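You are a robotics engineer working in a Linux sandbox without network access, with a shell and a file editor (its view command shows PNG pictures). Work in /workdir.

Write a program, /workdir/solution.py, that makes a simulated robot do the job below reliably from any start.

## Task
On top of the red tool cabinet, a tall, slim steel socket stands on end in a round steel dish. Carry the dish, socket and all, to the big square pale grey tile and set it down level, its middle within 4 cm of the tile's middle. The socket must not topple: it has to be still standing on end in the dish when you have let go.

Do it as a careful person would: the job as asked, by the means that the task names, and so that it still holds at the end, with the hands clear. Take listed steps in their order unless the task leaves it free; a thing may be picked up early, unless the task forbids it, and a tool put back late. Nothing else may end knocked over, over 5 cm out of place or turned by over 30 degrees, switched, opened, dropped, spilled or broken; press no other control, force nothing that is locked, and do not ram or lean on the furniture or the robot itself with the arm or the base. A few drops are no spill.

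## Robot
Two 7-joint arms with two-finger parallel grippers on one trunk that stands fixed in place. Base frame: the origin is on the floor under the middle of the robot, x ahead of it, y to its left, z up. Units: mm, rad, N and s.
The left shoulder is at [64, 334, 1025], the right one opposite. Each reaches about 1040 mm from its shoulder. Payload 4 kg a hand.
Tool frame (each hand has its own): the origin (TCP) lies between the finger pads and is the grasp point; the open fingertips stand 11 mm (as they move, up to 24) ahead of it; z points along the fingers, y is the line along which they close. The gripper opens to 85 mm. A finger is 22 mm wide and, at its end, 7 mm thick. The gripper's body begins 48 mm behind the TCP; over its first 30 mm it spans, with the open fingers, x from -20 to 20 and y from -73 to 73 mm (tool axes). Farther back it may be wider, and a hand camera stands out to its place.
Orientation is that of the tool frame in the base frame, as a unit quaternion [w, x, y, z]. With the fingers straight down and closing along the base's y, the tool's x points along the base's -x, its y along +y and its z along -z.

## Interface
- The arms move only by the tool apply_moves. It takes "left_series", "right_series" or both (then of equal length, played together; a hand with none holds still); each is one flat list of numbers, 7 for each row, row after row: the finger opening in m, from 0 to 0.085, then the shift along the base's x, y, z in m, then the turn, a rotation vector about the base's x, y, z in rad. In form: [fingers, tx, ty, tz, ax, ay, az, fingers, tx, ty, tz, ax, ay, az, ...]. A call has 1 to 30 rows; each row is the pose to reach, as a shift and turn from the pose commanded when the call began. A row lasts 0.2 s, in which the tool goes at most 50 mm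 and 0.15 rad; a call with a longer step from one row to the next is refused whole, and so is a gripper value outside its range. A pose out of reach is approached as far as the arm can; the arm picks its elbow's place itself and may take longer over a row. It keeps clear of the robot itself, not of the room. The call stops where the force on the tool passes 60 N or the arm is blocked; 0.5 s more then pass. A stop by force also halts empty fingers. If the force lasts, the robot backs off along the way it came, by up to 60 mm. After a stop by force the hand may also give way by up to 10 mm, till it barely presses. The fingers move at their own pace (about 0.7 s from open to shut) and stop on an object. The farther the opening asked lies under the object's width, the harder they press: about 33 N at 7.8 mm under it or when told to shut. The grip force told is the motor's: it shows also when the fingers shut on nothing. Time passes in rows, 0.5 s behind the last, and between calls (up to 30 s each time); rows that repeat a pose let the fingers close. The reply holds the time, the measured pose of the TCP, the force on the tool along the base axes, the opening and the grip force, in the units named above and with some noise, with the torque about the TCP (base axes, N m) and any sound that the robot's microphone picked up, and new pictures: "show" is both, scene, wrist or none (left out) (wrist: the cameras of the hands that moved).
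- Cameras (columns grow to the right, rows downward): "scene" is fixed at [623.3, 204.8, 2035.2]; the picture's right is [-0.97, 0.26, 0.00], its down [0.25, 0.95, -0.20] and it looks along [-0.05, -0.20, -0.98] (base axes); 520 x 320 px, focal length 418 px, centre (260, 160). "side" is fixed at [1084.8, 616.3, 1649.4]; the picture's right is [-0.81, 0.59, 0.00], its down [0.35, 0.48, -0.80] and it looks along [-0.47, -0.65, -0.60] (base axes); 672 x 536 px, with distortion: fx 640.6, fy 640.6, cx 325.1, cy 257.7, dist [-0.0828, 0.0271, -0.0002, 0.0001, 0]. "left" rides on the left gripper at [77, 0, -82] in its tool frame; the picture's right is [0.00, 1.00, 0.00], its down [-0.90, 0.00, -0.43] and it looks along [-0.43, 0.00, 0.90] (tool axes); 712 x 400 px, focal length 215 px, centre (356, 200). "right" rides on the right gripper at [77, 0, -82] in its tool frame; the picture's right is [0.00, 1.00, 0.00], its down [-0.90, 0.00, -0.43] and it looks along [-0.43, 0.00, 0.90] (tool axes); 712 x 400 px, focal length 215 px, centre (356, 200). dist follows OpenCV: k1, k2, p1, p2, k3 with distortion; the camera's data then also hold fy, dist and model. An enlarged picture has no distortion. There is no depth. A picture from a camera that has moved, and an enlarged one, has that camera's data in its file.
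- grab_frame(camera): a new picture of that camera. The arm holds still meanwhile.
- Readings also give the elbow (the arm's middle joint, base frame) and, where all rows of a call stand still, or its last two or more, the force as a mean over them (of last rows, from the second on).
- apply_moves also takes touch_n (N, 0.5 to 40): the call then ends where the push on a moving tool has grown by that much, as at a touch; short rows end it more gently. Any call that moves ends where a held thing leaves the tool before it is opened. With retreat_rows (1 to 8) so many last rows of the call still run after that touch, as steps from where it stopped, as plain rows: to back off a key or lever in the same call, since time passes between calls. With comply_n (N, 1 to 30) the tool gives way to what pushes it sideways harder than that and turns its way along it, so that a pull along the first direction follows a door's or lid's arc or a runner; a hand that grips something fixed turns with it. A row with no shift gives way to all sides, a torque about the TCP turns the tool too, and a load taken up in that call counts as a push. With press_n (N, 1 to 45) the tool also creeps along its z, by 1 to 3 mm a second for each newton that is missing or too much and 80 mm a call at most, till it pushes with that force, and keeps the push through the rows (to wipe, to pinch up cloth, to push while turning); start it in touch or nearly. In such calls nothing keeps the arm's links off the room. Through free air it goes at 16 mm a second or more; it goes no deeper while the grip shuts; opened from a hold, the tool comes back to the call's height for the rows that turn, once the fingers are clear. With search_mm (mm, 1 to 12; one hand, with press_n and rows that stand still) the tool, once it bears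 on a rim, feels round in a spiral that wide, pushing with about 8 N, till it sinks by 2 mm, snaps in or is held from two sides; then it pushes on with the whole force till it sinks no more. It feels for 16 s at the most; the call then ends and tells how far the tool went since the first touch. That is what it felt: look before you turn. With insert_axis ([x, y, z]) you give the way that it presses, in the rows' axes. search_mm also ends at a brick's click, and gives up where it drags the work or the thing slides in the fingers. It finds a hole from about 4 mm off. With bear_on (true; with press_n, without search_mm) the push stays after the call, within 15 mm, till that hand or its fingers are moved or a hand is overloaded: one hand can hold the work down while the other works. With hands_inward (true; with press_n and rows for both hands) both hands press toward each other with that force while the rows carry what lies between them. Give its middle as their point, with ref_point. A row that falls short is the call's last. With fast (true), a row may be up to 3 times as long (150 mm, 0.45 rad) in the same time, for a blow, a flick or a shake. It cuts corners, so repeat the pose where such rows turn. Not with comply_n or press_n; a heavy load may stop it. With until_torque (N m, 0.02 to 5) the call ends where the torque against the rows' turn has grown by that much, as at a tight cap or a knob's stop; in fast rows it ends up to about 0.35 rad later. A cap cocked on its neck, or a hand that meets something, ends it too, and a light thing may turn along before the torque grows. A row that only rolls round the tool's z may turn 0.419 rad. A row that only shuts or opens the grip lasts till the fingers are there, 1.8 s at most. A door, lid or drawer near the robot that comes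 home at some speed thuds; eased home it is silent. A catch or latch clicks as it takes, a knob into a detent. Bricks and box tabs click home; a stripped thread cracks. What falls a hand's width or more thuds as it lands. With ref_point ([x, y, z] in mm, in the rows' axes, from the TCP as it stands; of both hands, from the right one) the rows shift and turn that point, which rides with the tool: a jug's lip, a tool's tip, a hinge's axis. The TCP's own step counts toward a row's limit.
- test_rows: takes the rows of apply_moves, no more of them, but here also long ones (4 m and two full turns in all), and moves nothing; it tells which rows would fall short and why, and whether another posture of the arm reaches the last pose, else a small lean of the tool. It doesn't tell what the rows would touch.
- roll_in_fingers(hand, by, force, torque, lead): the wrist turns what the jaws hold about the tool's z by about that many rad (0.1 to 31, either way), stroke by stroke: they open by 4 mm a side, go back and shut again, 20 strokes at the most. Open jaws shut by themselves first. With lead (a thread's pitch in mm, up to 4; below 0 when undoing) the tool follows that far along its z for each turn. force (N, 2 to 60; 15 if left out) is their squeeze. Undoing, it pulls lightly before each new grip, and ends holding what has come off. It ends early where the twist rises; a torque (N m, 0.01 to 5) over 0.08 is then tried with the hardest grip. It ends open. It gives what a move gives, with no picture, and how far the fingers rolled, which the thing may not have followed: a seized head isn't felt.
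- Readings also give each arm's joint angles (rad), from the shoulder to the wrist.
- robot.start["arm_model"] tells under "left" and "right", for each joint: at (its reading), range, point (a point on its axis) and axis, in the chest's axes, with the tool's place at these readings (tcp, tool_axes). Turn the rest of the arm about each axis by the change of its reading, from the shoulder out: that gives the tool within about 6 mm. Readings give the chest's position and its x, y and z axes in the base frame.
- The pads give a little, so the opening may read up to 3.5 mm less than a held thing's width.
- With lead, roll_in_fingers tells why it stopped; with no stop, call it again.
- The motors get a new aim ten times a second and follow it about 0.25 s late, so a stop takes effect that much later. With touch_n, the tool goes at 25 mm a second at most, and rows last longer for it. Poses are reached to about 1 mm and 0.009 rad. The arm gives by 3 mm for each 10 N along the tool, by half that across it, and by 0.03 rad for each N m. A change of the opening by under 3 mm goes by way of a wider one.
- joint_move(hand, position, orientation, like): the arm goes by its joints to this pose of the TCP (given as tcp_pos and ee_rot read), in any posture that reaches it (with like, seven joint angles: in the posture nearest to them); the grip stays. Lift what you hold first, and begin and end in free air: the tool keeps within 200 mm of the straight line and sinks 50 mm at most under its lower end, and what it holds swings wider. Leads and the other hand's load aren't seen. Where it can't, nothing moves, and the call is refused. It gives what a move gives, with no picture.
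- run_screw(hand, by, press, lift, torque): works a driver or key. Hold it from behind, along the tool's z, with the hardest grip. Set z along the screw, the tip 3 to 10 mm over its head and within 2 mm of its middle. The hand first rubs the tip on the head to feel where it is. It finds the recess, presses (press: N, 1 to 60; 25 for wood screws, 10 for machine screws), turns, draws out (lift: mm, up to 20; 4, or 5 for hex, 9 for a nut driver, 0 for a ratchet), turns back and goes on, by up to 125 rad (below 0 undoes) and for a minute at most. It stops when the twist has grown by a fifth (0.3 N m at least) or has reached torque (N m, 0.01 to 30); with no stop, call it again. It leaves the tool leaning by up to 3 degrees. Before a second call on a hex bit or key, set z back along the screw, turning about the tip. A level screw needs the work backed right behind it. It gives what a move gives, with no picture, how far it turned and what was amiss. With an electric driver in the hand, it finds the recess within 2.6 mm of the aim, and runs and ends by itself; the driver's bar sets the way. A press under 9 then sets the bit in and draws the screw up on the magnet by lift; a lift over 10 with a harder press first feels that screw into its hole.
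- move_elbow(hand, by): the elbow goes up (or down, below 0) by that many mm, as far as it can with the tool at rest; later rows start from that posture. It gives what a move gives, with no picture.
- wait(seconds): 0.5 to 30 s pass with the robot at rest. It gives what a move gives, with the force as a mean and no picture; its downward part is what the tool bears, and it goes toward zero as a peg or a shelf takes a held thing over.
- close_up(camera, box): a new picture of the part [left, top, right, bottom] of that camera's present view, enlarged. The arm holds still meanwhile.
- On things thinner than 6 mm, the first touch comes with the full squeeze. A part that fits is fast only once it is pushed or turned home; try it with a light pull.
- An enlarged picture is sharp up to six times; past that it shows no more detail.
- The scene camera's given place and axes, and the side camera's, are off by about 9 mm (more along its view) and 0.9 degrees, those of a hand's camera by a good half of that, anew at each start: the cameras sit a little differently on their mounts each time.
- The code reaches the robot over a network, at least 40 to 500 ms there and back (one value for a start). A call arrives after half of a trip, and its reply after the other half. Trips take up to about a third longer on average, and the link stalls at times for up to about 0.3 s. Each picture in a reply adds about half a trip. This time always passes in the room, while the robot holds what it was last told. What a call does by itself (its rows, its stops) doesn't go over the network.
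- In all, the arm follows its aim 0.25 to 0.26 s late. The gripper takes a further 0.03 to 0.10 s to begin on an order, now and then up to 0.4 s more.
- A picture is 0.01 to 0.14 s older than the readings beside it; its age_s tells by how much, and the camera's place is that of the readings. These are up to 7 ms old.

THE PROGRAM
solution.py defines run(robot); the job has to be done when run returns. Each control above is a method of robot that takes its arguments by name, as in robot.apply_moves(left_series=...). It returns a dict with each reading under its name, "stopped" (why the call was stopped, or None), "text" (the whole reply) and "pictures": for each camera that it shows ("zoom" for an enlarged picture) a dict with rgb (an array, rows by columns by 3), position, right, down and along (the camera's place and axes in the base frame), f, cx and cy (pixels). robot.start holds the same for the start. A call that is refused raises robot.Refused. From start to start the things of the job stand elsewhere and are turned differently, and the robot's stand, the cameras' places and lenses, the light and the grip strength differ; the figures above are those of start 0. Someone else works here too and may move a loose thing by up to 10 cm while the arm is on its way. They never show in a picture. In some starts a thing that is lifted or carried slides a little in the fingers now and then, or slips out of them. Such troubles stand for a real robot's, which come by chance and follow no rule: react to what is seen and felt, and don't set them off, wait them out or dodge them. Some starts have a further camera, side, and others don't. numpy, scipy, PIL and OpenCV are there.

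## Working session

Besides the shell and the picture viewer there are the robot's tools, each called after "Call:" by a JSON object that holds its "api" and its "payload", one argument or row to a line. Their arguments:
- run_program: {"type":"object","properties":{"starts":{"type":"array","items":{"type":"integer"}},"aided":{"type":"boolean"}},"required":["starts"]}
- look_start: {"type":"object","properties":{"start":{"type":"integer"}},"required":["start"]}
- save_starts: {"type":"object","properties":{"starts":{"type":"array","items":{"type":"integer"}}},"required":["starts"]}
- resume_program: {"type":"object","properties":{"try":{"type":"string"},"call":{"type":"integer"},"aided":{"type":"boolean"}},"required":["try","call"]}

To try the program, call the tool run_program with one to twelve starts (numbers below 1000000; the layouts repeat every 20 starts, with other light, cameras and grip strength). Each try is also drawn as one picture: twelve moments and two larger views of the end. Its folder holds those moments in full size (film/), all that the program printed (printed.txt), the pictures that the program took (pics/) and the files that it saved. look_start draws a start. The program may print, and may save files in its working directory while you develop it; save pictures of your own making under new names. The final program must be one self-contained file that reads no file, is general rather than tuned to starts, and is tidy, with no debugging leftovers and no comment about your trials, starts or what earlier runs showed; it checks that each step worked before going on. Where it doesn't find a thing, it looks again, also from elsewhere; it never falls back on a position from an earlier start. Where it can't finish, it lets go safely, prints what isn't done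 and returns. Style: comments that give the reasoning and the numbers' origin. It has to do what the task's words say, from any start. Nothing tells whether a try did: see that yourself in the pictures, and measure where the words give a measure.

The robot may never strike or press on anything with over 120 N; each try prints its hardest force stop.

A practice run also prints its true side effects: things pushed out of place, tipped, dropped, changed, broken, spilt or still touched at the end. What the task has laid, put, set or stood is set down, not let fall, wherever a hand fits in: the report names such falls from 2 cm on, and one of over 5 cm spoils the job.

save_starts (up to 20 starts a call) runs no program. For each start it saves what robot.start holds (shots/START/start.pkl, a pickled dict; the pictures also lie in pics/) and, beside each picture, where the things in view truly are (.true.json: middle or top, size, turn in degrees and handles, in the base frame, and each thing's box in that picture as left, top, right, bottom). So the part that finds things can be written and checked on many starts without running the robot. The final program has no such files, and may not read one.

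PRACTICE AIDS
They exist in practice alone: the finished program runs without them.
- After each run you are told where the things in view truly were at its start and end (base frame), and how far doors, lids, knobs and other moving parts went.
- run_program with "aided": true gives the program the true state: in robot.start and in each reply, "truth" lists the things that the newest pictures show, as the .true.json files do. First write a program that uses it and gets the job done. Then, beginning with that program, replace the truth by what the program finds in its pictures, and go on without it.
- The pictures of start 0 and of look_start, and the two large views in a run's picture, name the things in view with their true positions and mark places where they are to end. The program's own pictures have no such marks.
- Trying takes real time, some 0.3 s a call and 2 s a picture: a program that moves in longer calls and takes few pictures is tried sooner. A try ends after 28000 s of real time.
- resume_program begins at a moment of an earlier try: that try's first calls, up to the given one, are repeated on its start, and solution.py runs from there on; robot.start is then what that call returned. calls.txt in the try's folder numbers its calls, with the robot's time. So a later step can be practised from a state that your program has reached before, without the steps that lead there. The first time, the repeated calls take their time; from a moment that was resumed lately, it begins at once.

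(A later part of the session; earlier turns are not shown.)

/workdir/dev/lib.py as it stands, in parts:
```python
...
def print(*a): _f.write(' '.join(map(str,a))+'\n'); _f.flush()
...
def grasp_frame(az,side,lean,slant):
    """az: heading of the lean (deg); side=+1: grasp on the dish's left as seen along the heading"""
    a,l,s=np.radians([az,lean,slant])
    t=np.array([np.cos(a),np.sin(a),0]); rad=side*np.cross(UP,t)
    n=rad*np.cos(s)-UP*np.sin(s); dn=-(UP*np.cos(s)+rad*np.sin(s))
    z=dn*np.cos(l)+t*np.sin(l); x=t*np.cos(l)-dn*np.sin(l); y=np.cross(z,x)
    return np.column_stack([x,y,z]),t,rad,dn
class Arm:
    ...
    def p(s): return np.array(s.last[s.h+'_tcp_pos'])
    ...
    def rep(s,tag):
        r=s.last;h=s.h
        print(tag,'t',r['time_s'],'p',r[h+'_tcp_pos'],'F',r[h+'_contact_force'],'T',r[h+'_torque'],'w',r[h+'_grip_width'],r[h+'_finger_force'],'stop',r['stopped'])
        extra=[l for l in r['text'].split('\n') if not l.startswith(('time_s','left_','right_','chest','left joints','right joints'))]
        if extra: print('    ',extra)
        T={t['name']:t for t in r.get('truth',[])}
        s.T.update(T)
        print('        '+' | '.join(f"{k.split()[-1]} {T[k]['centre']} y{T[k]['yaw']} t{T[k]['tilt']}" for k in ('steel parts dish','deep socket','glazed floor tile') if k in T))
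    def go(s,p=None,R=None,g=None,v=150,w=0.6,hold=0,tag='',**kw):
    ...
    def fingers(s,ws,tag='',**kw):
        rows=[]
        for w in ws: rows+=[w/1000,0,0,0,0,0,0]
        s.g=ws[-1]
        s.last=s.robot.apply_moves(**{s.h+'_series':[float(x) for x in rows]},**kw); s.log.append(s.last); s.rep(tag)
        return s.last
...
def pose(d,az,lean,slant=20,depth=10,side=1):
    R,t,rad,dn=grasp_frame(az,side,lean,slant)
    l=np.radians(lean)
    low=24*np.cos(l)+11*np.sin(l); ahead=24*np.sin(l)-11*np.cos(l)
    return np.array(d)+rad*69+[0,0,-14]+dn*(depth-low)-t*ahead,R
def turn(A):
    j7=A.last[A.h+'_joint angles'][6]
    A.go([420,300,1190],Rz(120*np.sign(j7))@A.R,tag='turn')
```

```bash
cd /workdir; grep -v '^        dish' runs/005_start5/trace.txt | head -42 | cut -c1-200 | sed 's/T \[[^]]*\]//' | grep -v "^     \[\"stopped"
```

```text
turn t 4.2 p [420.8, 300.5, 1189.3] F [-0.2, 0.5, -0.3]  w 85.2 0.0 stop None
 t 6.5 p [519.6, 60.4, 1131.2] F [-0.6, 0.9, 1.6]  w 85.2 0.0 stop None
 t 10.3 p [565.2, -81.2, 1059.6] F [-1.3, 0.2, 0.4]  w 0.0 26.4 stop None
     ['left hand out of reach, approached as far as the arm can: row 6 (row 6: joint 4, 6 at its end (1 is at the shoulder); short by 12.0 mm and 0.0 rad)']
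touch t 16.7 p [565.6, -80.4, 1017.3] F [0.2, 0.5, 0.7]  w 0.0 26.6 stop None
 t 17.6 p [566.1, -80.0, 1047.3] F [0.5, 0.0, 0.7]  w 0.0 26.2 stop None
 t 18.4 p [568.9, -90.7, 1044.1] F [-0.7, -0.1, 0.7]  w 20.1 0.0 stop None
     ['left hand out of reach, approached as far as the arm can: row 1 (row 1: joint 4, 6 at its end (1 is at the shoulder); short by 4.0 mm and 0.0 rad)']
touch t 24.7 p [568.5, -90.9, 1004.3] F [0.4, -0.4, -0.1]  w 20.1 0.1 stop None
 t 25.6 p [569.7, -90.6, 1034.7] F [0.2, -0.2, -0.4]  w 20.1 0.0 stop None
 t 26.4 p [571.8, -95.1, 1033.0] F [-0.7, 0.5, 0.9]  w 39.7 0.0 stop None
     ['left hand out of reach, approached as far as the arm can: row 1 (row 1: joint 4 at its end (1 is at the shoulder); short by 17.0 mm and 0.0 rad)']
touch t 32.8 p [570.8, -95.4, 991.9] F [0.3, 1.0, 0.3]  w 39.7 0.0 stop None
 t 33.6 p [571.4, -96.1, 1020.4] F [1.4, -0.8, -0.1]  w 39.7 0.0 stop None
 t 36.1 p [596.3, -168.6, 1015.5] F [-0.3, -0.2, 0.7]  w 0.0 27.9 stop None
touch t 40.0 p [597.2, -168.6, 995.2] F [-0.5, 0.5, 1.7]  w 0.0 28.2 stop stopped in row 17 (left hand): the force on the tool changed by as much as was asked; the commanded pose 
 t 41.5 p [596.7, -169.5, 1024.8] F [-0.2, -0.3, 0.0]  w 0.0 28.3 stop None
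 t 43.8 p [598.0, -169.7, 1014.6] F [0.5, 0.5, 0.4]  w 20.1 0.0 stop None
touch t 47.2 p [598.3, -169.1, 999.0] F [-1.4, -0.3, -0.4]  w 20.1 0.1 stop stopped in row 14 (left hand): the force on the tool changed by as much as was asked; the commanded p
 t 48.0 p [599.2, -169.3, 1029.6] F [0.6, -0.7, -0.9]  w 20.1 0.0 stop None
 t 49.7 p [597.9, -169.7, 1013.3] F [-0.2, 0.4, 0.2]  w 40.0 0.1 stop None
touch t 52.8 p [596.8, -170.2, 1001.2] F [0.1, 0.6, 0.9]  w 40.0 0.0 stop stopped in row 13 (left hand): the force on the tool changed by as much as was asked; the commanded pose no
 t 53.7 p [597.4, -169.4, 1031.3] F [-1.2, 0.6, 0.8]  w 40.0 0.1 stop None
 t 55.1 p [596.1, -171.0, 1131.4] F [0.6, 0.2, -0.7]  w 40.0 0.0 stop None
 t 58.6 p [584.7, 254.0, 1103.2] F [-0.1, -0.2, 0.7]  w 30.1 0.1 stop None
 t 59.9 p [599.1, 254.1, 1038.8] F [0.4, -0.5, -0.3]  w 30.1 0.0 stop None
 t 62.0 p [597.6, 255.6, 1003.3] F [-0.3, 0.0, 0.7]  w 30.1 0.0 stop None
direct t 63.3 p [597.3, 254.5, 1004.0] F [-0.1, -3.5, 1.0]  w 10.3 1.7 stop None
direct t 64.7 p [597.2, 255.2, 1004.0] F [-1.7, -1.1, 0.0]  w 5.2 33.1 stop None
lift t 66.4 p [597.4, 254.9, 1015.2] F [-0.1, 0.2, -3.7]  w 5.2 33.5 stop None
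 t 67.4 p [593.3, 253.7, 1015.1] F [-0.4, -0.2, -4.0]  w 5.2 32.7 stop None
 t 69.5 p [593.4, 254.1, 1004.0] F [0.3, -0.1, -2.5]  w 5.2 33.9 stop stopped in row 7 (left hand): the force on the tool changed by as much as was asked; the commanded pose now 
 t 70.7 p [593.4, 254.1, 1004.1] F [-0.6, -1.3, 0.3]  w 10.2 0.1 stop None
 t 72.0 p [593.4, 254.1, 1004.0] F [0.2, 0.1, 0.0]  w 29.9 0.0 stop None
 t 73.0 p [593.1, 252.9, 1039.9] F [-0.2, 0.9, -0.2]  w 29.9 0.0 stop None
 t 73.8 p [592.4, 255.8, 1038.3] F [-0.3, 0.3, 0.7]  w 29.9 0.3 stop None
 t 75.8 p [592.2, 253.6, 1001.9] F [-1.0, 0.8, -0.4]  w 29.9 0.1 stop None
steps t 77.0 p [592.1, 253.6, 1002.0] F [-0.1, 0.5, -0.2]  w 12.0 0.1 stop None
```

```bash
cd /workdir; cat > dev/aided.py <<'EOF'
SH=np.array([62,333,1025.])
def plan(d,g):
    for lean in (25,30,35,40,45,50,55):
        best=None
        for az in range(-60,60,5):
            w=0
            for c in (d,g):
                P,R=pose(c,az,lean)
                w=max(w,np.linalg.norm(P+[0,0,70]-309.5*R[:,2]-SH))
            if best is None or w<best[0]: best=(w,az,lean)
        if best[0]<690: return best
    return best
def run(robot):
    A=Arm(robot,'left')
    A.rep('start')
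    dish=lambda:np.r_[A.T['steel parts dish']['centre'][:2],1002.]
    tile=lambda:np.r_[A.T['glazed floor tile']['centre'][:2],1011.]
    w,az,lean=plan(dish(),tile()); print('plan',w,az,lean)
    turn(A)
    P,R=pose(dish(),az,lean)
    A.go(P+[0,0,100],R,g=30,tag='hover',show='wrist')
    w,az,lean=plan(dish(),tile()); print('plan',w,az,lean)
    P,R=pose(dish(),az,lean)
    A.go(P+[0,0,50],R,g=30,tag='hover2')
    P,R=pose(dish(),az,lean)
    A.go(P+[0,0,10],R,v=40,tag='down',touch_n=3)
    A.go(P+[0,0,-10],R,v=7,tag='floor',touch_n=2.5)
    A.go(A.p+[0,0,1],R,v=7,tag='off')
    for g in (12,9,6,3,0): A.fingers([g,g],tag=f'c{g}')
    A.go(A.p+[0,0,22],v=15,hold=4,tag='lift',show='wrist')
    z=A.p[2]
    for k in range(5):
        Q,R=pose(tile(),az,lean)
        q=A.p+(Q-A.p)/(5-k); q[2]=z
        r=A.go(q,R,v=40,hold=3,tag='carry')
    A.go(Q+[0,0,-8],R,v=8,hold=4,tag='lower',touch_n=3,show='wrist')
    A.fingers([10,10],tag='o10')
    A.fingers([30,30],tag='o30')
    A.go(A.p+[0,0,80],v=60,tag='up')
    pickle.dump([robot.start]+A.log,open('log.pkl','wb'))
EOF
cat dev/lib.py dev/aided.py > solution.py
cat > dev/sumaid.py <<'EOF'
import sys,glob,re,ast,numpy as np
for d in sorted(glob.glob(f'/workdir/runs/{sys.argv[1]}_start*'),key=lambda s:int(s.split('start')[-1])):
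    L=open(d+'/trace.txt').read().split('\n')
    print('==',d.split('/')[-1],[l for l in L if l.startswith('plan')][-1])
    out=[];prev={}
    for l in L:
        m=re.match(r'(\w*) t ([\d.]+) p (\[.*?\]) F (\[.*?\]) T (\[.*?\]) w ([\d.-]+) ([\d.-]+) stop (.*)',l)
        if m: tag,t,p,F,T,w,gf,st=m.groups(); p=np.array(ast.literal_eval(p)); F=ast.literal_eval(F); continue
        if l.startswith('     [') and 'force on the tool changed' not in l: out.append(f'!!{tag}:{l.strip()[:150]}')
        if l.startswith('        '):
            S={k:(np.array(ast.literal_eval(c)),float(y),float(tl)) for k,c,y,tl in re.findall(r'(dish|socket|tile) (\[.*?\]) y([\d.-]+) t([\d.-]+)',l)}
            for k in S:
                if k in prev and (k=='tile' or tag in('turn','hover','hover2','down','floor')) and np.abs(S[k][0]-prev[k][0]).max()>3: out.append(f'MOVED {k} at {tag} t={t} by {S[k][0]-prev[k][0]} yaw {S[k][1]-prev[k][1]}')
            prev.update(S)
            if tag=='floor': out.append(f'floor {p[2]}')
            if tag in('c0','lift','carry','lower','up') and 'dish' in S:
                so=(S['socket'][0]-S['dish'][0])[:2].astype(int).tolist() if 'socket' in S else None
                out.append(f"{tag[:2]}({S['dish'][0][2]-p[2]:.0f},t{S['dish'][2]:.0f},F{F[2]:.0f},w{w}"+(f",g{gf}" if tag=='c0' else '')+(f",s{so}" if tag in('c0','up') else '')+(' TOPPLED' if S.get('socket',(0,0,0))[2]>20 else '')+')')
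    print('  ',' '.join(out))
EOF
```

```text
(no output)
```

Call:
{"api": "run_program", "payload": {
  "starts": [1,3,6,7,9,11,12,13,14,15,16,17],
  "aided": true
}}

```text
start 1: the program ran to its end; ended at 44 s after 21 calls; force stops 0; side effects: none; picture: runs/006_start1/film.png
truly, at the start (base frame, mm): steel parts dish middle [590.0, 130.0, 981.0], turned -90.0 degrees; glazed floor tile middle [696.0, -170.0, 964.0], turned 54.0 degrees; vice jaw middle [390.0, 640.0, 1010.0], slid to 0.0 (shut 0.0, open 80.0); vice screw bar middle [315.0, 640.0, 986.0], turned to 0.0 degrees (shut 0.0, open 200.0); deep socket middle [590.0, 130.0, 1011.0], turned -90.0 degrees; top tool cabinet drawer middle [594.0, -100.0, 852.0], slid to 0.0 (shut 0.0, open 375.0)
truly, at the end (base frame, mm): steel parts dish middle [699.0, -165.0, 990.0], turned -86.0 degrees; glazed floor tile middle [696.0, -170.0, 964.0], turned 54.0 degrees; deep socket middle [699.0, -165.0, 1020.0], turned -86.0 degrees; top tool cabinet drawer middle [594.0, -100.0, 852.0], slid to 0.0 (shut 0.0, open 375.0); wood offcut middle [810.0, 100.0, 970.0], turned -90.0 degrees; second tool cabinet drawer middle [594.0, -100.0, 726.0], slid to 0.0 (shut 0.0, open 375.0)
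truly, parts that move: vice jaw slides from 0 (shut) to 80 (open) mm: 0 at the start, 0 to 0 on the way, 0 at the end; vice screw bar turns from 0 (shut) to 200 (open) degrees: 0 at the start, 0 to 0 on the way, 0 at the end; top tool cabinet drawer slides from 0 (shut) to 375 (open) mm: 0 at the start, 0 to 0 on the way, 0 at the end; second tool cabinet drawer slides from 0 (shut) to 375 (open) mm: 0 at the start, 0 to 0 on the way, 0 at the end; third tool cabinet drawer slides from 0 (shut) to 375 (open) mm: 0 at the start, 0 to 0 on the way, 0 at the end

start 3: the program ran to its end; ended at 51 s after 21 calls; force stops 0; side effects: none; picture: runs/006_start3/film.png
truly, at the start (base frame, mm): steel parts dish middle [653.0, 180.0, 981.0], turned -90.0 degrees; glazed floor tile middle [704.0, -117.0, 964.0], turned -98.0 degrees; vice screw bar middle [365.0, 690.0, 986.0], turned to 0.0 degrees (shut 0.0, open 200.0); vice jaw middle [440.0, 690.0, 1010.0], slid to 0.0 (shut 0.0, open 80.0)
truly, at the end (base frame, mm): steel parts dish middle [708.0, -111.0, 990.0], turned -85.0 degrees; glazed floor tile middle [704.0, -117.0, 964.0], turned -98.0 degrees; deep socket middle [708.0, -112.0, 1020.0], turned -85.0 degrees; top tool cabinet drawer middle [644.0, -50.0, 852.0], slid to 0.0 (shut 0.0, open 375.0); wood offcut middle [873.0, 150.0, 970.0], turned -90.0 degrees; second tool cabinet drawer middle [644.0, -50.0, 726.0], slid to 0.0 (shut 0.0, open 375.0)
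truly, parts that move: vice screw bar turns from 0 (shut) to 200 (open) degrees: 0 at the start, 0 to 0 on the way, 0 at the end; vice jaw slides from 0 (shut) to 80 (open) mm: 0 at the start, 0 to 0 on the way, 0 at the end; top tool cabinet drawer slides from 0 (shut) to 375 (open) mm: 0 at the start, 0 to 0 on the way, 0 at the end; second tool cabinet drawer slides from 0 (shut) to 375 (open) mm: 0 at the start, 0 to 0 on the way, 0 at the end; third tool cabinet drawer slides from 0 (shut) to 375 (open) mm: 0 at the start, 0 to 0 on the way, 0 at the end

start 6: the program ran to its end; ended at 55 s after 21 calls; force stops 0; side effects: none; picture: runs/006_start6/film.png
truly, at the start (base frame, mm): steel parts dish middle [733.0, 180.0, 981.0], turned -90.0 degrees; glazed floor tile middle [743.0, -179.0, 964.0], turned -103.0 degrees; vice screw bar middle [365.0, 690.0, 986.0], turned to 0.0 degrees (shut 0.0, open 200.0); vice jaw middle [440.0, 690.0, 1010.0], slid to 0.0 (shut 0.0, open 80.0)
truly, at the end (base frame, mm): steel parts dish middle [744.0, -176.0, 990.0], turned -89.0 degrees; glazed floor tile middle [743.0, -179.0, 964.0], turned -103.0 degrees; deep socket middle [745.0, -176.0, 1020.0], turned -89.0 degrees; top tool cabinet drawer middle [644.0, -50.0, 852.0], slid to 0.0 (shut 0.0, open 375.0); wood offcut middle [952.0, 150.0, 970.0], turned -90.0 degrees; second tool cabinet drawer middle [644.0, -50.0, 726.0], slid to 0.0 (shut 0.0, open 375.0)
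truly, parts that move: vice screw bar turns from 0 (shut) to 200 (open) degrees: 0 at the start, 0 to 0 on the way, 0 at the end; vice jaw slides from 0 (shut) to 80 (open) mm: 0 at the start, 0 to 0 on the way, 0 at the end; top tool cabinet drawer slides from 0 (shut) to 375 (open) mm: 0 at the start, 0 to 0 on the way, 0 at the end; second tool cabinet drawer slides from 0 (shut) to 375 (open) mm: 0 at the start, 0 to 0 on the way, 0 at the end; third tool cabinet drawer slides from 0 (shut) to 375 (open) mm: 0 at the start, 0 to 0 on the way, 0 at the end

start 7: the program ran to its end; ended at 44 s after 21 calls; force stops 0; side effects: none; picture: runs/006_start7/film.png
truly, at the start (base frame, mm): steel parts dish middle [699.0, 180.0, 981.0], turned -90.0 degrees; glazed floor tile middle [720.0, -132.0, 964.0], turned 176.0 degrees; vice screw bar middle [365.0, 690.0, 986.0], turned to 0.0 degrees (shut 0.0, open 200.0); vice jaw middle [440.0, 690.0, 1010.0], slid to 0.0 (shut 0.0, open 80.0)
truly, at the end (base frame, mm): steel parts dish middle [723.0, -127.0, 990.0], turned -86.0 degrees; glazed floor tile middle [720.0, -132.0, 964.0], turned 176.0 degrees; deep socket middle [723.0, -127.0, 1020.0], turned -86.0 degrees; top tool cabinet drawer middle [644.0, -50.0, 852.0], slid to 0.0 (shut 0.0, open 375.0); wood offcut middle [919.0, 150.0, 970.0], turned -90.0 degrees; second tool cabinet drawer middle [644.0, -50.0, 726.0], slid to 0.0 (shut 0.0, open 375.0)
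truly, parts that move: vice screw bar turns from 0 (shut) to 200 (open) degrees: 0 at the start, 0 to 0 on the way, 0 at the end; vice jaw slides from 0 (shut) to 80 (open) mm: 0 at the start, 0 to 0 on the way, 0 at the end; top tool cabinet drawer slides from 0 (shut) to 375 (open) mm: 0 at the start, 0 to 0 on the way, 0 at the end; second tool cabinet drawer slides from 0 (shut) to 375 (open) mm: 0 at the start, 0 to 0 on the way, 0 at the end; third tool cabinet drawer slides from 0 (shut) to 375 (open) mm: 0 at the start, 0 to 0 on the way, 0 at the end

start 9: the program ran to its end; ended at 49 s after 21 calls; force stops 0; side effects: deep socket tipped; deep socket was pushed out of place; picture: runs/006_start9/film.png
truly, at the start (base frame, mm): steel parts dish middle [610.0, 180.0, 981.0], turned -90.0 degrees; glazed floor tile middle [691.0, -226.0, 964.0], turned -178.0 degrees; vice jaw middle [340.0, 690.0, 1010.0], slid to 0.0 (shut 0.0, open 80.0); vice screw bar middle [265.0, 690.0, 986.0], turned to 0.0 degrees (shut 0.0, open 200.0); top tool cabinet drawer middle [544.0, -50.0, 852.0], slid to 0.0 (shut 0.0, open 375.0)
truly, at the end (base frame, mm): steel parts dish middle [701.0, -233.0, 990.0], turned -97.0 degrees; glazed floor tile middle [697.0, -232.0, 964.0], turned 180.0 degrees; deep socket middle [711.0, -254.0, 997.0], turned -123.0 degrees; top tool cabinet drawer middle [544.0, -50.0, 852.0], slid to 0.0 (shut 0.0, open 375.0); wood offcut middle [830.0, 150.0, 970.0], turned -90.0 degrees; second tool cabinet drawer middle [544.0, -50.0, 726.0], slid to 0.0 (shut 0.0, open 375.0)
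truly, parts that move: vice jaw slides from 0 (shut) to 80 (open) mm: 0 at the start, 0 to 0 on the way, 0 at the end; vice screw bar turns from 0 (shut) to 200 (open) degrees: 0 at the start, 0 to 0 on the way, 0 at the end; top tool cabinet drawer slides from 0 (shut) to 375 (open) mm: 0 at the start, 0 to 0 on the way, 0 at the end; second tool cabinet drawer slides from 0 (shut) to 375 (open) mm: 0 at the start, 0 to 0 on the way, 0 at the end; third tool cabinet drawer slides from 0 (shut) to 375 (open) mm: 0 at the start, 0 to 0 on the way, 0 at the end

start 11: the program ran to its end; ended at 52 s after 21 calls; force stops 0; side effects: deep socket tipped; deep socket was pushed out of place; picture: runs/006_start11/film.png
truly, at the start (base frame, mm): steel parts dish middle [630.0, 176.0, 981.0], turned -90.0 degrees; glazed floor tile middle [734.0, -214.0, 964.0], turned 104.0 degrees; vice jaw middle [390.0, 640.0, 1010.0], slid to 0.0 (shut 0.0, open 80.0); vice screw bar middle [315.0, 640.0, 986.0], turned to 0.0 degrees (shut 0.0, open 200.0)
truly, at the end (base frame, mm): steel parts dish middle [733.0, -258.0, 990.0], turned -107.0 degrees; glazed floor tile middle [749.0, -260.0, 964.0], turned 99.0 degrees; deep socket middle [720.0, -240.0, 997.0], turned 111.0 degrees; top tool cabinet drawer middle [594.0, -100.0, 852.0], slid to 0.0 (shut 0.0, open 375.0); wood offcut middle [850.0, 146.0, 970.0], turned -90.0 degrees; second tool cabinet drawer middle [594.0, -100.0, 726.0], slid to 0.0 (shut 0.0, open 375.0)
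truly, parts that move: vice jaw slides from 0 (shut) to 80 (open) mm: 0 at the start, 0 to 0 on the way, 0 at the end; vice screw bar turns from 0 (shut) to 200 (open) degrees: 0 at the start, 0 to 0 on the way, 0 at the end; top tool cabinet drawer slides from 0 (shut) to 375 (open) mm: 0 at the start, 0 to 0 on the way, 0 at the end; second tool cabinet drawer slides from 0 (shut) to 375 (open) mm: 0 at the start, 0 to 0 on the way, 0 at the end; third tool cabinet drawer slides from 0 (shut) to 375 (open) mm: 0 at the start, 0 to 0 on the way, 0 at the end

start 12: the program ran to its end; ended at 60 s after 21 calls; force stops 0; side effects: none; picture: runs/006_start12/film.png
truly, at the start (base frame, mm): steel parts dish middle [630.0, 221.0, 981.0], turned -90.0 degrees; glazed floor tile middle [728.0, -111.0, 964.0], turned 76.0 degrees; deep socket middle [630.0, 221.0, 1011.0], turned -90.0 degrees; top tool cabinet drawer middle [594.0, -50.0, 852.0], slid to 0.0 (shut 0.0, open 375.0)
truly, at the end (base frame, mm): steel parts dish middle [730.0, -107.0, 990.0], turned -86.0 degrees; glazed floor tile middle [728.0, -111.0, 964.0], turned 76.0 degrees; deep socket middle [704.0, -90.0, 1020.0], turned -99.0 degrees; top tool cabinet drawer middle [594.0, -50.0, 852.0], slid to 0.0 (shut 0.0, open 375.0); wood offcut middle [850.0, 191.0, 970.0], turned -90.0 degrees; second tool cabinet drawer middle [594.0, -50.0, 726.0], slid to 0.0 (shut 0.0, open 375.0)
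truly, parts that move: top tool cabinet drawer slides from 0 (shut) to 375 (open) mm: 0 at the start, 0 to 0 on the way, 0 at the end; vice jaw slides from 0 (shut) to 80 (open) mm: 0 at the start, 0 to 0 on the way, 0 at the end; second tool cabinet drawer slides from 0 (shut) to 375 (open) mm: 0 at the start, 0 to 0 on the way, 0 at the end; third tool cabinet drawer slides from 0 (shut) to 375 (open) mm: 0 at the start, 0 to 0 on the way, 0 at the end

start 13: the program ran to its end; ended at 45 s after 21 calls; force stops 0; side effects: none; picture: runs/006_start13/film.png
truly, at the start (base frame, mm): steel parts dish middle [630.0, 217.0, 981.0], turned -90.0 degrees; glazed floor tile middle [688.0, -99.0, 964.0], turned 12.0 degrees; vice jaw middle [390.0, 690.0, 1010.0], slid to 0.0 (shut 0.0, open 80.0); vice screw bar middle [315.0, 690.0, 986.0], turned to 0.0 degrees (shut 0.0, open 200.0); top tool cabinet drawer middle [594.0, -50.0, 852.0], slid to 0.0 (shut 0.0, open 375.0)
truly, at the end (base frame, mm): steel parts dish middle [689.0, -95.0, 990.0], turned -85.0 degrees; glazed floor tile middle [688.0, -99.0, 964.0], turned 12.0 degrees; deep socket middle [679.0, -82.0, 1020.0], turned -83.0 degrees; top tool cabinet drawer middle [594.0, -50.0, 852.0], slid to 0.0 (shut 0.0, open 375.0); wood offcut middle [850.0, 187.0, 970.0], turned -90.0 degrees; second tool cabinet drawer middle [594.0, -50.0, 726.0], slid to 0.0 (shut 0.0, open 375.0)
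truly, parts that move: vice jaw slides from 0 (shut) to 80 (open) mm: 0 at the start, 0 to 0 on the way, 0 at the end; vice screw bar turns from 0 (shut) to 200 (open) degrees: 0 at the start, 0 to 0 on the way, 0 at the end; top tool cabinet drawer slides from 0 (shut) to 375 (open) mm: 0 at the start, 0 to 0 on the way, 0 at the end; second tool cabinet drawer slides from 0 (shut) to 375 (open) mm: 0 at the start, 0 to 0 on the way, 0 at the end; third tool cabinet drawer slides from 0 (shut) to 375 (open) mm: 0 at the start, 0 to 0 on the way, 0 at the end

start 14: the program ran to its end; ended at 46 s after 21 calls; force stops 0; side effects: none; picture: runs/006_start14/film.png
truly, at the start (base frame, mm): steel parts dish middle [580.0, 199.0, 981.0], turned -90.0 degrees; glazed floor tile middle [663.0, -98.0, 964.0], turned -154.0 degrees; deep socket middle [580.0, 199.0, 1011.0], turned -90.0 degrees; top tool cabinet drawer middle [544.0, -50.0, 852.0], slid to 0.0 (shut 0.0, open 375.0)
truly, at the end (base frame, mm): steel parts dish middle [666.0, -96.0, 990.0], turned -87.0 degrees; glazed floor tile middle [663.0, -98.0, 964.0], turned -154.0 degrees; deep socket middle [667.0, -96.0, 1020.0], turned -87.0 degrees; top tool cabinet drawer middle [544.0, -50.0, 852.0], slid to 0.0 (shut 0.0, open 375.0); wood offcut middle [800.0, 169.0, 970.0], turned -90.0 degrees; second tool cabinet drawer middle [544.0, -50.0, 726.0], slid to 0.0 (shut 0.0, open 375.0)
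truly, parts that move: top tool cabinet drawer slides from 0 (shut) to 375 (open) mm: 0 at the start, 0 to 0 on the way, 0 at the end; vice jaw slides from 0 (shut) to 80 (open) mm: 0 at the start, 0 to 0 on the way, 0 at the end; second tool cabinet drawer slides from 0 (shut) to 375 (open) mm: 0 at the start, 0 to 0 on the way, 0 at the end; third tool cabinet drawer slides from 0 (shut) to 375 (open) mm: 0 at the start, 0 to 0 on the way, 0 at the end

start 15: the program ran to its end; ended at 50 s after 21 calls; force stops 0; side effects: none; picture: runs/006_start15/film.png
truly, at the start (base frame, mm): steel parts dish middle [680.0, 177.0, 981.0], turned -90.0 degrees; glazed floor tile middle [715.0, -170.0, 964.0], turned 107.0 degrees; deep socket middle [680.0, 177.0, 1011.0], turned -90.0 degrees
truly, at the end (base frame, mm): steel parts dish middle [718.0, -168.0, 990.0], turned -87.0 degrees; glazed floor tile middle [715.0, -170.0, 964.0], turned 107.0 degrees; deep socket middle [718.0, -168.0, 1020.0], turned -87.0 degrees; top tool cabinet drawer middle [644.0, -100.0, 852.0], slid to 0.0 (shut 0.0, open 375.0); wood offcut middle [900.0, 147.0, 970.0], turned -90.0 degrees; second tool cabinet drawer middle [644.0, -100.0, 726.0], slid to 0.0 (shut 0.0, open 375.0)
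truly, parts that move: vice jaw slides from 0 (shut) to 80 (open) mm: 0 at the start, 0 to 0 on the way, 0 at the end; vice screw bar turns from 0 (shut) to 200 (open) degrees: 0 at the start, 0 to 0 on the way, 0 at the end; top tool cabinet drawer slides from 0 (shut) to 375 (open) mm: 0 at the start, 0 to 0 on the way, 0 at the end; second tool cabinet drawer slides from 0 (shut) to 375 (open) mm: 0 at the start, 0 to 0 on the way, 0 at the end; third tool cabinet drawer slides from 0 (shut) to 375 (open) mm: 0 at the start, 0 to 0 on the way, 0 at the end

start 16: the program ran to its end; ended at 61 s after 21 calls; force stops 0; side effects: none; picture: runs/006_start16/film.png
truly, at the start (base frame, mm): steel parts dish middle [580.0, 213.0, 981.0], turned -90.0 degrees; glazed floor tile middle [607.0, -62.0, 964.0], turned -82.0 degrees; vice jaw middle [340.0, 690.0, 1010.0], slid to 0.0 (shut 0.0, open 80.0); vice screw bar middle [265.0, 690.0, 986.0], turned to 0.0 degrees (shut 0.0, open 200.0); top tool cabinet drawer middle [544.0, -50.0, 852.0], slid to 0.0 (shut 0.0, open 375.0); deep socket middle [580.0, 213.0, 1011.0], turned -90.0 degrees
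truly, at the end (base frame, mm): steel parts dish middle [611.0, -57.0, 990.0], turned -87.0 degrees; glazed floor tile middle [607.0, -62.0, 964.0], turned -82.0 degrees; deep socket middle [601.0, -33.0, 1020.0], turned -85.0 degrees; top tool cabinet drawer middle [544.0, -50.0, 852.0], slid to 0.0 (shut 0.0, open 375.0); wood offcut middle [800.0, 183.0, 970.0], turned -90.0 degrees; second tool cabinet drawer middle [544.0, -50.0, 726.0], slid to 0.0 (shut 0.0, open 375.0)
truly, parts that move: vice jaw slides from 0 (shut) to 80 (open) mm: 0 at the start, 0 to 0 on the way, 0 at the end; vice screw bar turns from 0 (shut) to 200 (open) degrees: 0 at the start, 0 to 0 on the way, 0 at the end; top tool cabinet drawer slides from 0 (shut) to 375 (open) mm: 0 at the start, 0 to 0 on the way, 0 at the end; second tool cabinet drawer slides from 0 (shut) to 375 (open) mm: 0 at the start, 0 to 0 on the way, 0 at the end; third tool cabinet drawer slides from 0 (shut) to 375 (open) mm: 0 at the start, 0 to 0 on the way, 0 at the end

start 17: the program ran to its end; ended at 43 s after 21 calls; force stops 0; side effects: none; picture: runs/006_start17/film.png
truly, at the start (base frame, mm): steel parts dish middle [580.0, 209.0, 981.0], turned -90.0 degrees; glazed floor tile middle [599.0, -54.0, 964.0], turned -84.0 degrees; deep socket middle [580.0, 209.0, 1011.0], turned -90.0 degrees; top tool cabinet drawer middle [544.0, -50.0, 852.0], slid to 0.0 (shut 0.0, open 375.0)
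truly, at the end (base frame, mm): steel parts dish middle [601.0, -51.0, 990.0], turned -88.0 degrees; glazed floor tile middle [599.0, -54.0, 964.0], turned -84.0 degrees; deep socket middle [602.0, -51.0, 1020.0], turned -88.0 degrees; top tool cabinet drawer middle [544.0, -50.0, 852.0], slid to 0.0 (shut 0.0, open 375.0); wood offcut middle [800.0, 179.0, 970.0], turned -90.0 degrees; second tool cabinet drawer middle [544.0, -50.0, 726.0], slid to 0.0 (shut 0.0, open 375.0)
truly, parts that move: top tool cabinet drawer slides from 0 (shut) to 375 (open) mm: 0 at the start, 0 to 0 on the way, 0 at the end; vice jaw slides from 0 (shut) to 80 (open) mm: 0 at the start, 0 to 0 on the way, 0 at the end; second tool cabinet drawer slides from 0 (shut) to 375 (open) mm: 0 at the start, 0 to 0 on the way, 0 at the end; third tool cabinet drawer slides from 0 (shut) to 375 (open) mm: 0 at the start, 0 to 0 on the way, 0 at the end
```

```bash
cd /workdir; python3 dev/sumaid.py 006
```

```text
== 006_start1 plan 675.4525518133922 15 25
   floor 992.3 c0(-15,t1,F4,w3.8,g23.1,s[-1, 0]) li(-17,t0,F-5,w4.1) ca(-17,t0,F-4,w4.1) ca(-18,t0,F-4,w4.1) ca(-17,t0,F-4,w4.1) ca(-17,t0,F-4,w4.1) ca(-17,t0,F-4,w4.1) lo(-17,t0,F-2,w3.3) up(-97,t0,F-0,w30.1,s[0, 0])
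== 006_start3 plan 653.5085543661071 15 25
   floor 992.3 c0(-16,t1,F6,w4.4,g35.3,s[0, 0]) li(-16,t0,F-4,w4.4) ca(-17,t0,F-4,w4.4) ca(-17,t0,F-4,w4.4) ca(-17,t0,F-4,w4.4) ca(-17,t0,F-4,w4.4) ca(-16,t0,F-4,w4.4) lo(-17,t0,F-2,w4.4) up(-96,t0,F-0,w29.9,s[0, -1])
== 006_start6 plan 676.5213982836698 5 35
   floor 993.9 c0(-14,t2,F2,w6.1,g31.4,s[0, 2]) li(-15,t2,F-4,w6.1) ca(-15,t1,F-4,w6.1) ca(-15,t1,F-4,w6.1) ca(-16,t1,F-5,w6.1) ca(-16,t1,F-4,w6.1) ca(-15,t1,F-3,w6.1) lo(-15,t1,F-2,w6.1) up(-96,t0,F1,w29.8,s[1, 0])
== 006_start7 plan 672.467449336722 15 25
   floor 993.3 c0(-15,t1,F5,w3.5,g26.5,s[0, 0]) li(-16,t1,F-5,w3.5) ca(-16,t1,F-4,w3.5) ca(-16,t0,F-5,w3.5) ca(-16,t0,F-4,w3.5) ca(-16,t0,F-4,w3.5) ca(-16,t0,F-5,w3.5) lo(-17,t0,F-2,w3.5) up(-97,t0,F0,w30.0,s[0, 0])
== 006_start9 plan 686.273566425723 5 30
   floor 994.1 c0(-14,t2,F3,w6.1,g24.2,s[0, 1]) li(-15,t1,F-4,w6.1) ca(-25,t6,F-4,w6.3) ca(-28,t6,F-4,w5.1) MOVED tile at carry t=34.0 by [ 6. -6.  0.] yaw 358.0 ca(-31,t8,F2,w5.6) !!carry:['stops so far: 1', 'stopped in row 9 (left hand): the arm was blocked; the commanded pose is now the measured one'] ca(-39,t17,F-3,w8.6 TOPPLED) !!carry:['stops so far: 1'] ca(-28,t0,F3,w3.3 TOPPLED) lo(-26,t0,F-2,w3.3 TOPPLED) !!o10:['stops so far: 1'] !!o30:['stops so far: 1'] !!up:['stops so far: 1'] up(-107,t0,F-1,w29.8,s[10, -21] TOPPLED)
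== 006_start11 plan 689.8259217930113 0 35
   floor 993.7 c0(-15,t1,F2,w6.2,g19.0,s[0, 1]) li(-30,t5,F0,w7.6 TOPPLED) ca(-31,t6,F1,w8.3 TOPPLED) ca(-31,t6,F-0,w8.3 TOPPLED) MOVED tile at carry t=36.0 by [  7. -25.   0.] yaw 0.0 ca(-31,t6,F1,w7.6 TOPPLED) !!carry:['stopped in row 11 (left hand): the held thing left the tool; the commanded pose is now the measured one'] MOVED tile at carry t=38.8 by [  8. -21.   0.] yaw -5.0 ca(-33,t17,F-4,w8.3 TOPPLED) ca(-19,t14,F-1,w5.8 TOPPLED) lo(-18,t14,F-1,w5.8 TOPPLED) up(-109,t0,F-1,w30.2,s[-13, 18] TOPPLED)
== 006_start12 plan 667.6868323818228 20 25
   floor 993.4 c0(-16,t2,F6,w4.3,g7.6,s[-28, 16]) li(-20,t3,F-4,w5.6) ca(-19,t3,F-4,w5.6) ca(-20,t3,F-4,w5.6) ca(-20,t3,F-5,w5.6) ca(-20,t3,F-4,w5.6) ca(-19,t3,F-4,w5.6) lo(-17,t1,F-3,w5.0) up(-97,t0,F1,w30.0,s[-26, 17])
== 006_start13 plan 633.1645308271598 20 25
   floor 994.3 c0(-14,t2,F3,w4.4,g37.8,s[-11, 13]) li(-14,t2,F-5,w4.4) ca(-14,t2,F-6,w4.4) ca(-14,t2,F-4,w4.4) ca(-14,t2,F-4,w4.4) ca(-15,t2,F-4,w4.4) ca(-14,t2,F-4,w4.4) lo(-14,t2,F-3,w4.4) up(-97,t0,F0,w29.9,s[-10, 13])
== 006_start14 plan 615.0907822785196 15 25
   floor 1001.0 c0(-20,t1,F2,w3.3,g29.9,s[0, 1]) li(-23,t1,F-4,w3.3) ca(-22,t0,F-4,w3.3) ca(-27,t0,F-4,w3.3) ca(-27,t1,F-3,w3.3) ca(-27,t1,F-4,w3.3) ca(-27,t1,F-4,w3.3) lo(-26,t0,F-2,w2.8) up(-108,t0,F-1,w29.9,s[1, 0])
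== 006_start15 plan 688.6249962126708 15 25
   floor 994.1 c0(-16,t0,F4,w4.3,g12.6,s[0, 0]) li(-18,t2,F-5,w4.3) ca(-19,t2,F-4,w4.7) ca(-19,t3,F-4,w4.7) ca(-23,t3,F-5,w4.4) ca(-22,t3,F-5,w4.2) ca(-26,t1,F-4,w3.0) lo(-24,t0,F-2,w2.9) up(-104,t0,F-0,w30.0,s[0, 0])
== 006_start16 plan 559.4264156747445 15 25
   floor 994.2 c0(-3,t13,F-1,w10.4,g28.9,s[-8, 19]) li(-18,t1,F-4,w3.1) ca(-18,t2,F-4,w3.1) ca(-18,t2,F-4,w3.1) ca(-18,t2,F-4,w3.1) ca(-17,t2,F-4,w3.1) ca(-18,t2,F-4,w3.1) lo(-18,t2,F-3,w3.1) up(-100,t0,F0,w29.8,s[-10, 24])
== 006_start17 plan 550.3360169282529 15 25
   floor 1001.1 c0(-21,t1,F2,w3.3,g28.6,s[1, 0]) li(-23,t1,F-4,w3.3) ca(-23,t1,F-4,w3.3) ca(-23,t1,F-5,w3.3) ca(-23,t1,F-4,w3.3) ca(-23,t1,F-4,w3.3) ca(-23,t1,F-4,w3.3) lo(-22,t1,F-3,w3.3) up(-103,t0,F1,w30.3,s[1, 0])
```

```bash
cd /workdir; for s in 16 12 11; do echo == $s; grep -v '^     \[' runs/006_start$s/trace.txt | sed -n '/^down/,/^carry/p' | sed 's/stop stopped.*/STOP/; s/stop None//; s/| tile.*//; s/\.0\b//g' | paste - - | sed 's/\t */ /' | cut -c1-230; done
```

```text
== 16
down t 9.7 p [559.2, 283.8, 1012.6] F [0.3, 0, 0.3] T [-0.03, -0.04, -0.01] w 30.2 0  dish [580, 213, 981] y-90 t0 | socket [580, 213, 1011] y-90 t0 
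floor t 13.1 p [560.6, 284.9, 994.2] F [-0.4, 0, -0.1] T [0, 0.03, -0.03] w 30.2 0.1  dish [580, 213, 981] y-90 t0 | socket [580, 213, 1011] y-90 t0 
off t 13.8 p [560.3, 284.8, 996.3] F [0, 0.1, 0.4] T [-0.01, -0.03, 0.01] w 30.2 0.1  dish [580, 213, 981] y-90 t0 | socket [580, 213, 1011] y-90 t0 
c12 t 15.2 p [558.4, 291.4, 994.4] F [-4.3, 8.6, -1.3] T [0.15, 0.07, 0] w 14.4 8.3  dish [582, 220, 984] y-87 t4 | socket [582, 228, 1014] y-79 t4 
c9 t 20.9 p [558.2, 291.8, 994.5] F [-5.6, 8.9, -0.4] T [0.16, 0.07, -0.05] w 13.3 11.1  dish [581, 221, 985] y-87 t5 | socket [579, 232, 1014] y-80 t5 
c6 t 26.7 p [558.3, 292, 994.7] F [-7, 10.2, -1.2] T [0.26, -0.02, -0.17] w 12.2 16.2  dish [578, 221, 985] y-91 t6 | socket [570, 240, 1013] y-87 t6 
c3 t 32.5 p [558, 293.2, 994.4] F [-8.7, 10.6, -0.7] T [0.31, -0.27, -0.32] w 10.6 29.1  dish [576, 224, 991] y-92 t13 | socket [568, 243, 1018] y-88 t9 
c0 t 38.2 p [557.9, 293.4, 994.4] F [-7.6, 11.7, -0.9] T [0.3, -0.29, -0.28] w 10.4 28.9  dish [576, 224, 991] y-92 t13 | socket [568, 243, 1018] y-87 t9 
lift t 41.2 p [560.5, 284.8, 1017] F [1.5, -0.2, -4.5] T [0.28, 0.07, 0] w 3.1 24.7  dish [583, 218, 999] y-87 t1 | socket [573, 242, 1029] y-86 t1 
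carry t 43.8 p [565.3, 230.9, 1016.7] F [0.3, 0.2, -4.2] T [0.24, 0.08, 0.01] w 3.1 25.2  
== 12
down t 11.6 p [603.9, 291.1, 1013.5] F [0.3, -0.5, -0.7] T [-0.03, -0.01, -0.04] w 29.5 0.1  dish [630, 221, 981] y-90 t0 | socket [630, 221, 1011] y-90 t0 
floor t 15.3 p [604.3, 290.9, 993.4] F [-0.5, 0.1, 0.6] T [-0.01, 0.01, -0.02] w 29.5 0.1  dish [630, 221, 981] y-90 t0 | socket [630, 221, 1011] y-90 t0 
off t 16.3 p [604.4, 290.9, 994.7] F [0.4, -0.4, -0.4] T [-0.02, -0.01, 0.03] w 29.5 0.1  dish [630, 221, 981] y-90 t0 | socket [630, 221, 1011] y-90 t0 
c12 t 17.8 p [604.3, 291.4, 995.7] F [-0.1, 2.5, 1.9] T [0.09, -0.1, -0.08] w 14.5 6.5  dish [630, 222, 981] y-90 t0 | socket [629, 223, 1011] y-90 t0 
c9 t 23.8 p [604.3, 291.5, 995.7] F [0.6, 3.2, 2.1] T [0.18, -0.25, -0.2] w 14 11.9  dish [629, 222, 982] y-91 t1 | socket [628, 223, 1012] y-91 t1 
c6 t 25.3 p [604.2, 291, 997.6] F [-0.5, 1.4, 6.4] T [0.04, -0.04, 0] w 6.8 0  dish [637, 229, 981] y-81 t0 | socket [609, 243, 1011] y-94 t0 
c3 t 26.9 p [604.3, 291.7, 997.6] F [0.7, 1.9, 5.3] T [0.13, 0.02, -0.03] w 4.3 7.7  dish [633, 227, 982] y-85 t2 | socket [605, 243, 1011] y-98 t2 
c0 t 32.9 p [604.2, 291.5, 997.5] F [1.7, 1.5, 5.9] T [0.14, 0.07, 0.01] w 4.3 7.6  dish [633, 227, 982] y-85 t2 | socket [605, 243, 1011] y-98 t2 
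lift t 36.1 p [604.6, 291, 1015.7] F [1.1, -0.1, -3.7] T [0.23, 0.07, 0.01] w 5.6 8.6  dish [631, 226, 996] y-87 t3 | socket [605, 241, 1026] y-99 t3 
carry t 39.4 p [624.1, 224, 1016.1] F [0.3, -1.1, -4.3] T [0.25, 0.08, -0.03] w 5.6 9  
== 11
down t 10.7 p [623.6, 250.6, 1011.6] F [0.6, 0, 0.2] T [0.04, 0.04, 0] w 30.2 0.1  dish [630, 176, 981] y-90 t0 | socket [630, 176, 1011] y-90 t0 
floor t 14.2 p [625.3, 250.4, 993.7] F [0.4, -0.2, 0.4] T [-0.02, 0.02, -0.02] w 30.2 0  dish [630, 176, 981] y-90 t0 | socket [630, 176, 1011] y-90 t0 
off t 15.1 p [625.6, 250.3, 995.1] F [-0.4, -0.7, -1] T [0.02, -0.04, -0.02] w 30.2 0.1  dish [630, 176, 981] y-90 t0 | socket [630, 176, 1011] y-90 t0 
c12 t 16.6 p [625.5, 248.6, 995.8] F [-0.1, -2.6, 1.7] T [-0.03, 0.04, 0.02] w 12.8 2.1  dish [630, 176, 981] y-90 t0 | socket [630, 176, 1011] y-90 t0 
c9 t 17.7 p [625.5, 248.7, 996.3] F [0.7, -2.6, 2.3] T [0.03, 0.03, 0.06] w 10.9 1.8  dish [630, 177, 981] y-90 t0 | socket [630, 177, 1011] y-90 t0 
c6 t 19.1 p [625.4, 248, 997] F [0.1, -3.1, 3.2] T [0.05, 0.04, 0.01] w 6.4 3.4  dish [629, 178, 981] y-91 t0 | socket [629, 178, 1011] y-91 t0 
c3 t 20.4 p [625.7, 249, 996.9] F [-0.1, -1.7, 3.6] T [0.16, -0.02, -0.01] w 6.2 18.5  dish [629, 179, 982] y-91 t1 | socket [629, 179, 1012] y-91 t1 
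c0 t 21.5 p [625.6, 249.1, 996.9] F [1.1, -2.3, 2.4] T [0.14, 0.02, 0] w 6.2 19  dish [629, 179, 982] y-91 t1 | socket [629, 180, 1012] y-91 t1 
lift t 25.4 p [625.9, 250.2, 1017.5] F [0.2, -0.4, 0.1] T [0.35, 0, 0] w 7.6 21.3  dish [630, 179, 988] y-91 t5 | socket [617, 139, 1005] y-67 t69 
carry t 28.9 p [646, 172.8, 1017.3] F [0.2, 0.4, 0.8] T [0.34, -0.02, 0.01] w 8.3 21.3  
```

```bash
cd /workdir; cat > dev/exp2.py <<'EOF'
def run(robot):
    A=Arm(robot,'left')
    out=open('out.txt','w')
    D=lambda:A.T['steel parts dish']; S=lambda:A.T['deep socket']
    dish=lambda:np.r_[D()['centre'][:2],0.]
    turn(A)
    R,t,rad,dn=grasp_frame(90,1,0,0)   # near side, fingers straight down
    A.go(dish()+rad*110+[0,0,1100],R,g=0,show='both')
    A.go(dish()+[0,0,1000]+np.array([-60,-95,0]),R,g=0)
    A.go(A.p+[0,0,-25],v=5,touch_n=2.5,tag='mat')
    out.write(f'mat: tcp {A.p[2]} {A.last["stopped"] is not None}\n')
    A.go(A.p+[0,0,60])
    R,t,rad,dn=grasp_frame(90,1,0,8)
    for r in (36,42,47,52,57,62,67,72):
        P=dish()+rad*(r+24*np.sin(np.radians(8)))
        A.go(P+[0,0,1035],R); A.go(P+[0,0,1032],R)
        A.go(A.p+[0,0,-22],v=6,touch_n=2,tag='in')
        if A.last['stopped'] is None: A.go(A.p+[0,0,-24],v=6,touch_n=2,tag='in')
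        out.write(f'inside r {r}: tcp {A.p[2]} stop {A.last["stopped"] is not None} F {A.last["left_contact_force"]} dish {D()["centre"]} t{D()["tilt"]}\n'); out.flush()
        A.go(np.r_[A.p[:2],1035])
    R,t,rad,dn=grasp_frame(90,1,0,35)
    for z in (964,968,972,976,980,985,990,995):
        tip=lambda P:P+R[:,2]*24
        P=dish()+rad*88+[0,0,z+4]-R[:,2]*24
        A.go(P+[0,0,40],R); A.go(P,R,v=40)
        d0=dish()
        for k in range(12):
            A.go(A.p*[1,1,0]+[0,0,P[2]]-rad*4,R,v=8)
            if np.linalg.norm(dish()-d0)>2: break
        out.write(f'outside tip z {tip(A.p)[2]:.1f}: tip centre r {(tip(A.p)-dish())@rad:.1f} dish {D()["centre"]} t{D()["tilt"]}\n'); out.flush()
        A.go(A.p+rad*25); A.go(A.p+[0,0,40])
EOF
cat dev/lib.py dev/exp2.py > solution.py
```

```text
(no output)
```

Call:
{"api": "run_program", "payload": {
  "starts": [17],
  "aided": true
}}

```text
start 17: the program ran to its end; ended at 142 s after 107 calls; force stops 0; side effects: parts dish was dragged, not carried; picture: runs/007_start17/film.png
truly, at the start (base frame, mm): steel parts dish middle [580.0, 209.0, 981.0], turned -90.0 degrees; glazed floor tile middle [599.0, -54.0, 964.0], turned -84.0 degrees; deep socket middle [580.0, 209.0, 1011.0], turned -90.0 degrees; top tool cabinet drawer middle [544.0, -50.0, 852.0], slid to 0.0 (shut 0.0, open 375.0)
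truly, at the end (base frame, mm): steel parts dish middle [614.0, 210.0, 981.0], turned -90.0 degrees; glazed floor tile middle [599.0, -54.0, 964.0], turned -84.0 degrees; deep socket middle [613.0, 210.0, 1011.0], turned -90.0 degrees; wood offcut middle [800.0, 179.0, 970.0], turned -90.0 degrees; top tool cabinet drawer middle [544.0, -50.0, 852.0], slid to 0.0 (shut 0.0, open 375.0); second tool cabinet drawer middle [544.0, -50.0, 726.0], slid to 0.0 (shut 0.0, open 375.0)
truly, parts that move: top tool cabinet drawer slides from 0 (shut) to 375 (open) mm: 0 at the start, 0 to 0 on the way, 0 at the end; vice jaw slides from 0 (shut) to 80 (open) mm: 0 at the start, 0 to 0 on the way, 0 at the end; second tool cabinet drawer slides from 0 (shut) to 375 (open) mm: 0 at the start, 0 to 0 on the way, 0 at the end; third tool cabinet drawer slides from 0 (shut) to 375 (open) mm: 0 at the start, 0 to 0 on the way, 0 at the end
```

```bash
cd /workdir; cat runs/007_start17/out.txt; grep -c 'out of reach' runs/007_start17/trace.txt
```

```text
mat: tcp 983.9 True
inside r 36: tcp 1022.5 stop True F [0.3, -0.3, -0.5] dish [580.0, 209.0, 981.0] t0
inside r 42: tcp 1010.6 stop True F [0.1, -0.5, -0.3] dish [580.0, 209.0, 981.0] t0
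inside r 47: tcp 1006.0 stop True F [-0.1, 0.6, 1.5] dish [580.0, 209.0, 981.0] t0
inside r 52: tcp 1001.6 stop True F [0.5, -0.2, 1.0] dish [580.0, 209.0, 981.0] t0
inside r 57: tcp 1017.3 stop True F [1.3, -0.6, 0.2] dish [580.0, 209.0, 981.0] t0
inside r 62: tcp 1021.0 stop True F [-0.2, -0.3, 0.2] dish [580.0, 209.0, 981.0] t0
inside r 67: tcp 1025.7 stop True F [2.3, 0.4, 1.3] dish [580.0, 209.0, 981.0] t0
inside r 72: tcp 1025.2 stop True F [-0.3, 0.3, 0.4] dish [579.0, 209.0, 981.0] t0
outside tip z 968.2: tip centre r 71.1 dish [586.0, 209.0, 981.0] t0
outside tip z 971.9: tip centre r 72.4 dish [590.0, 209.0, 981.0] t0
outside tip z 976.6: tip centre r 73.1 dish [595.0, 210.0, 981.0] t0
outside tip z 979.1: tip centre r 75.2 dish [598.0, 210.0, 981.0] t0
outside tip z 984.4: tip centre r 76.8 dish [603.0, 210.0, 981.0] t0
outside tip z 989.4: tip centre r 78.0 dish [608.0, 209.0, 981.0] t0
outside tip z 994.3: tip centre r 74.9 dish [610.0, 210.0, 981.0] t0
outside tip z 999.2: tip centre r 76.9 dish [614.0, 210.0, 981.0] t0
0
```

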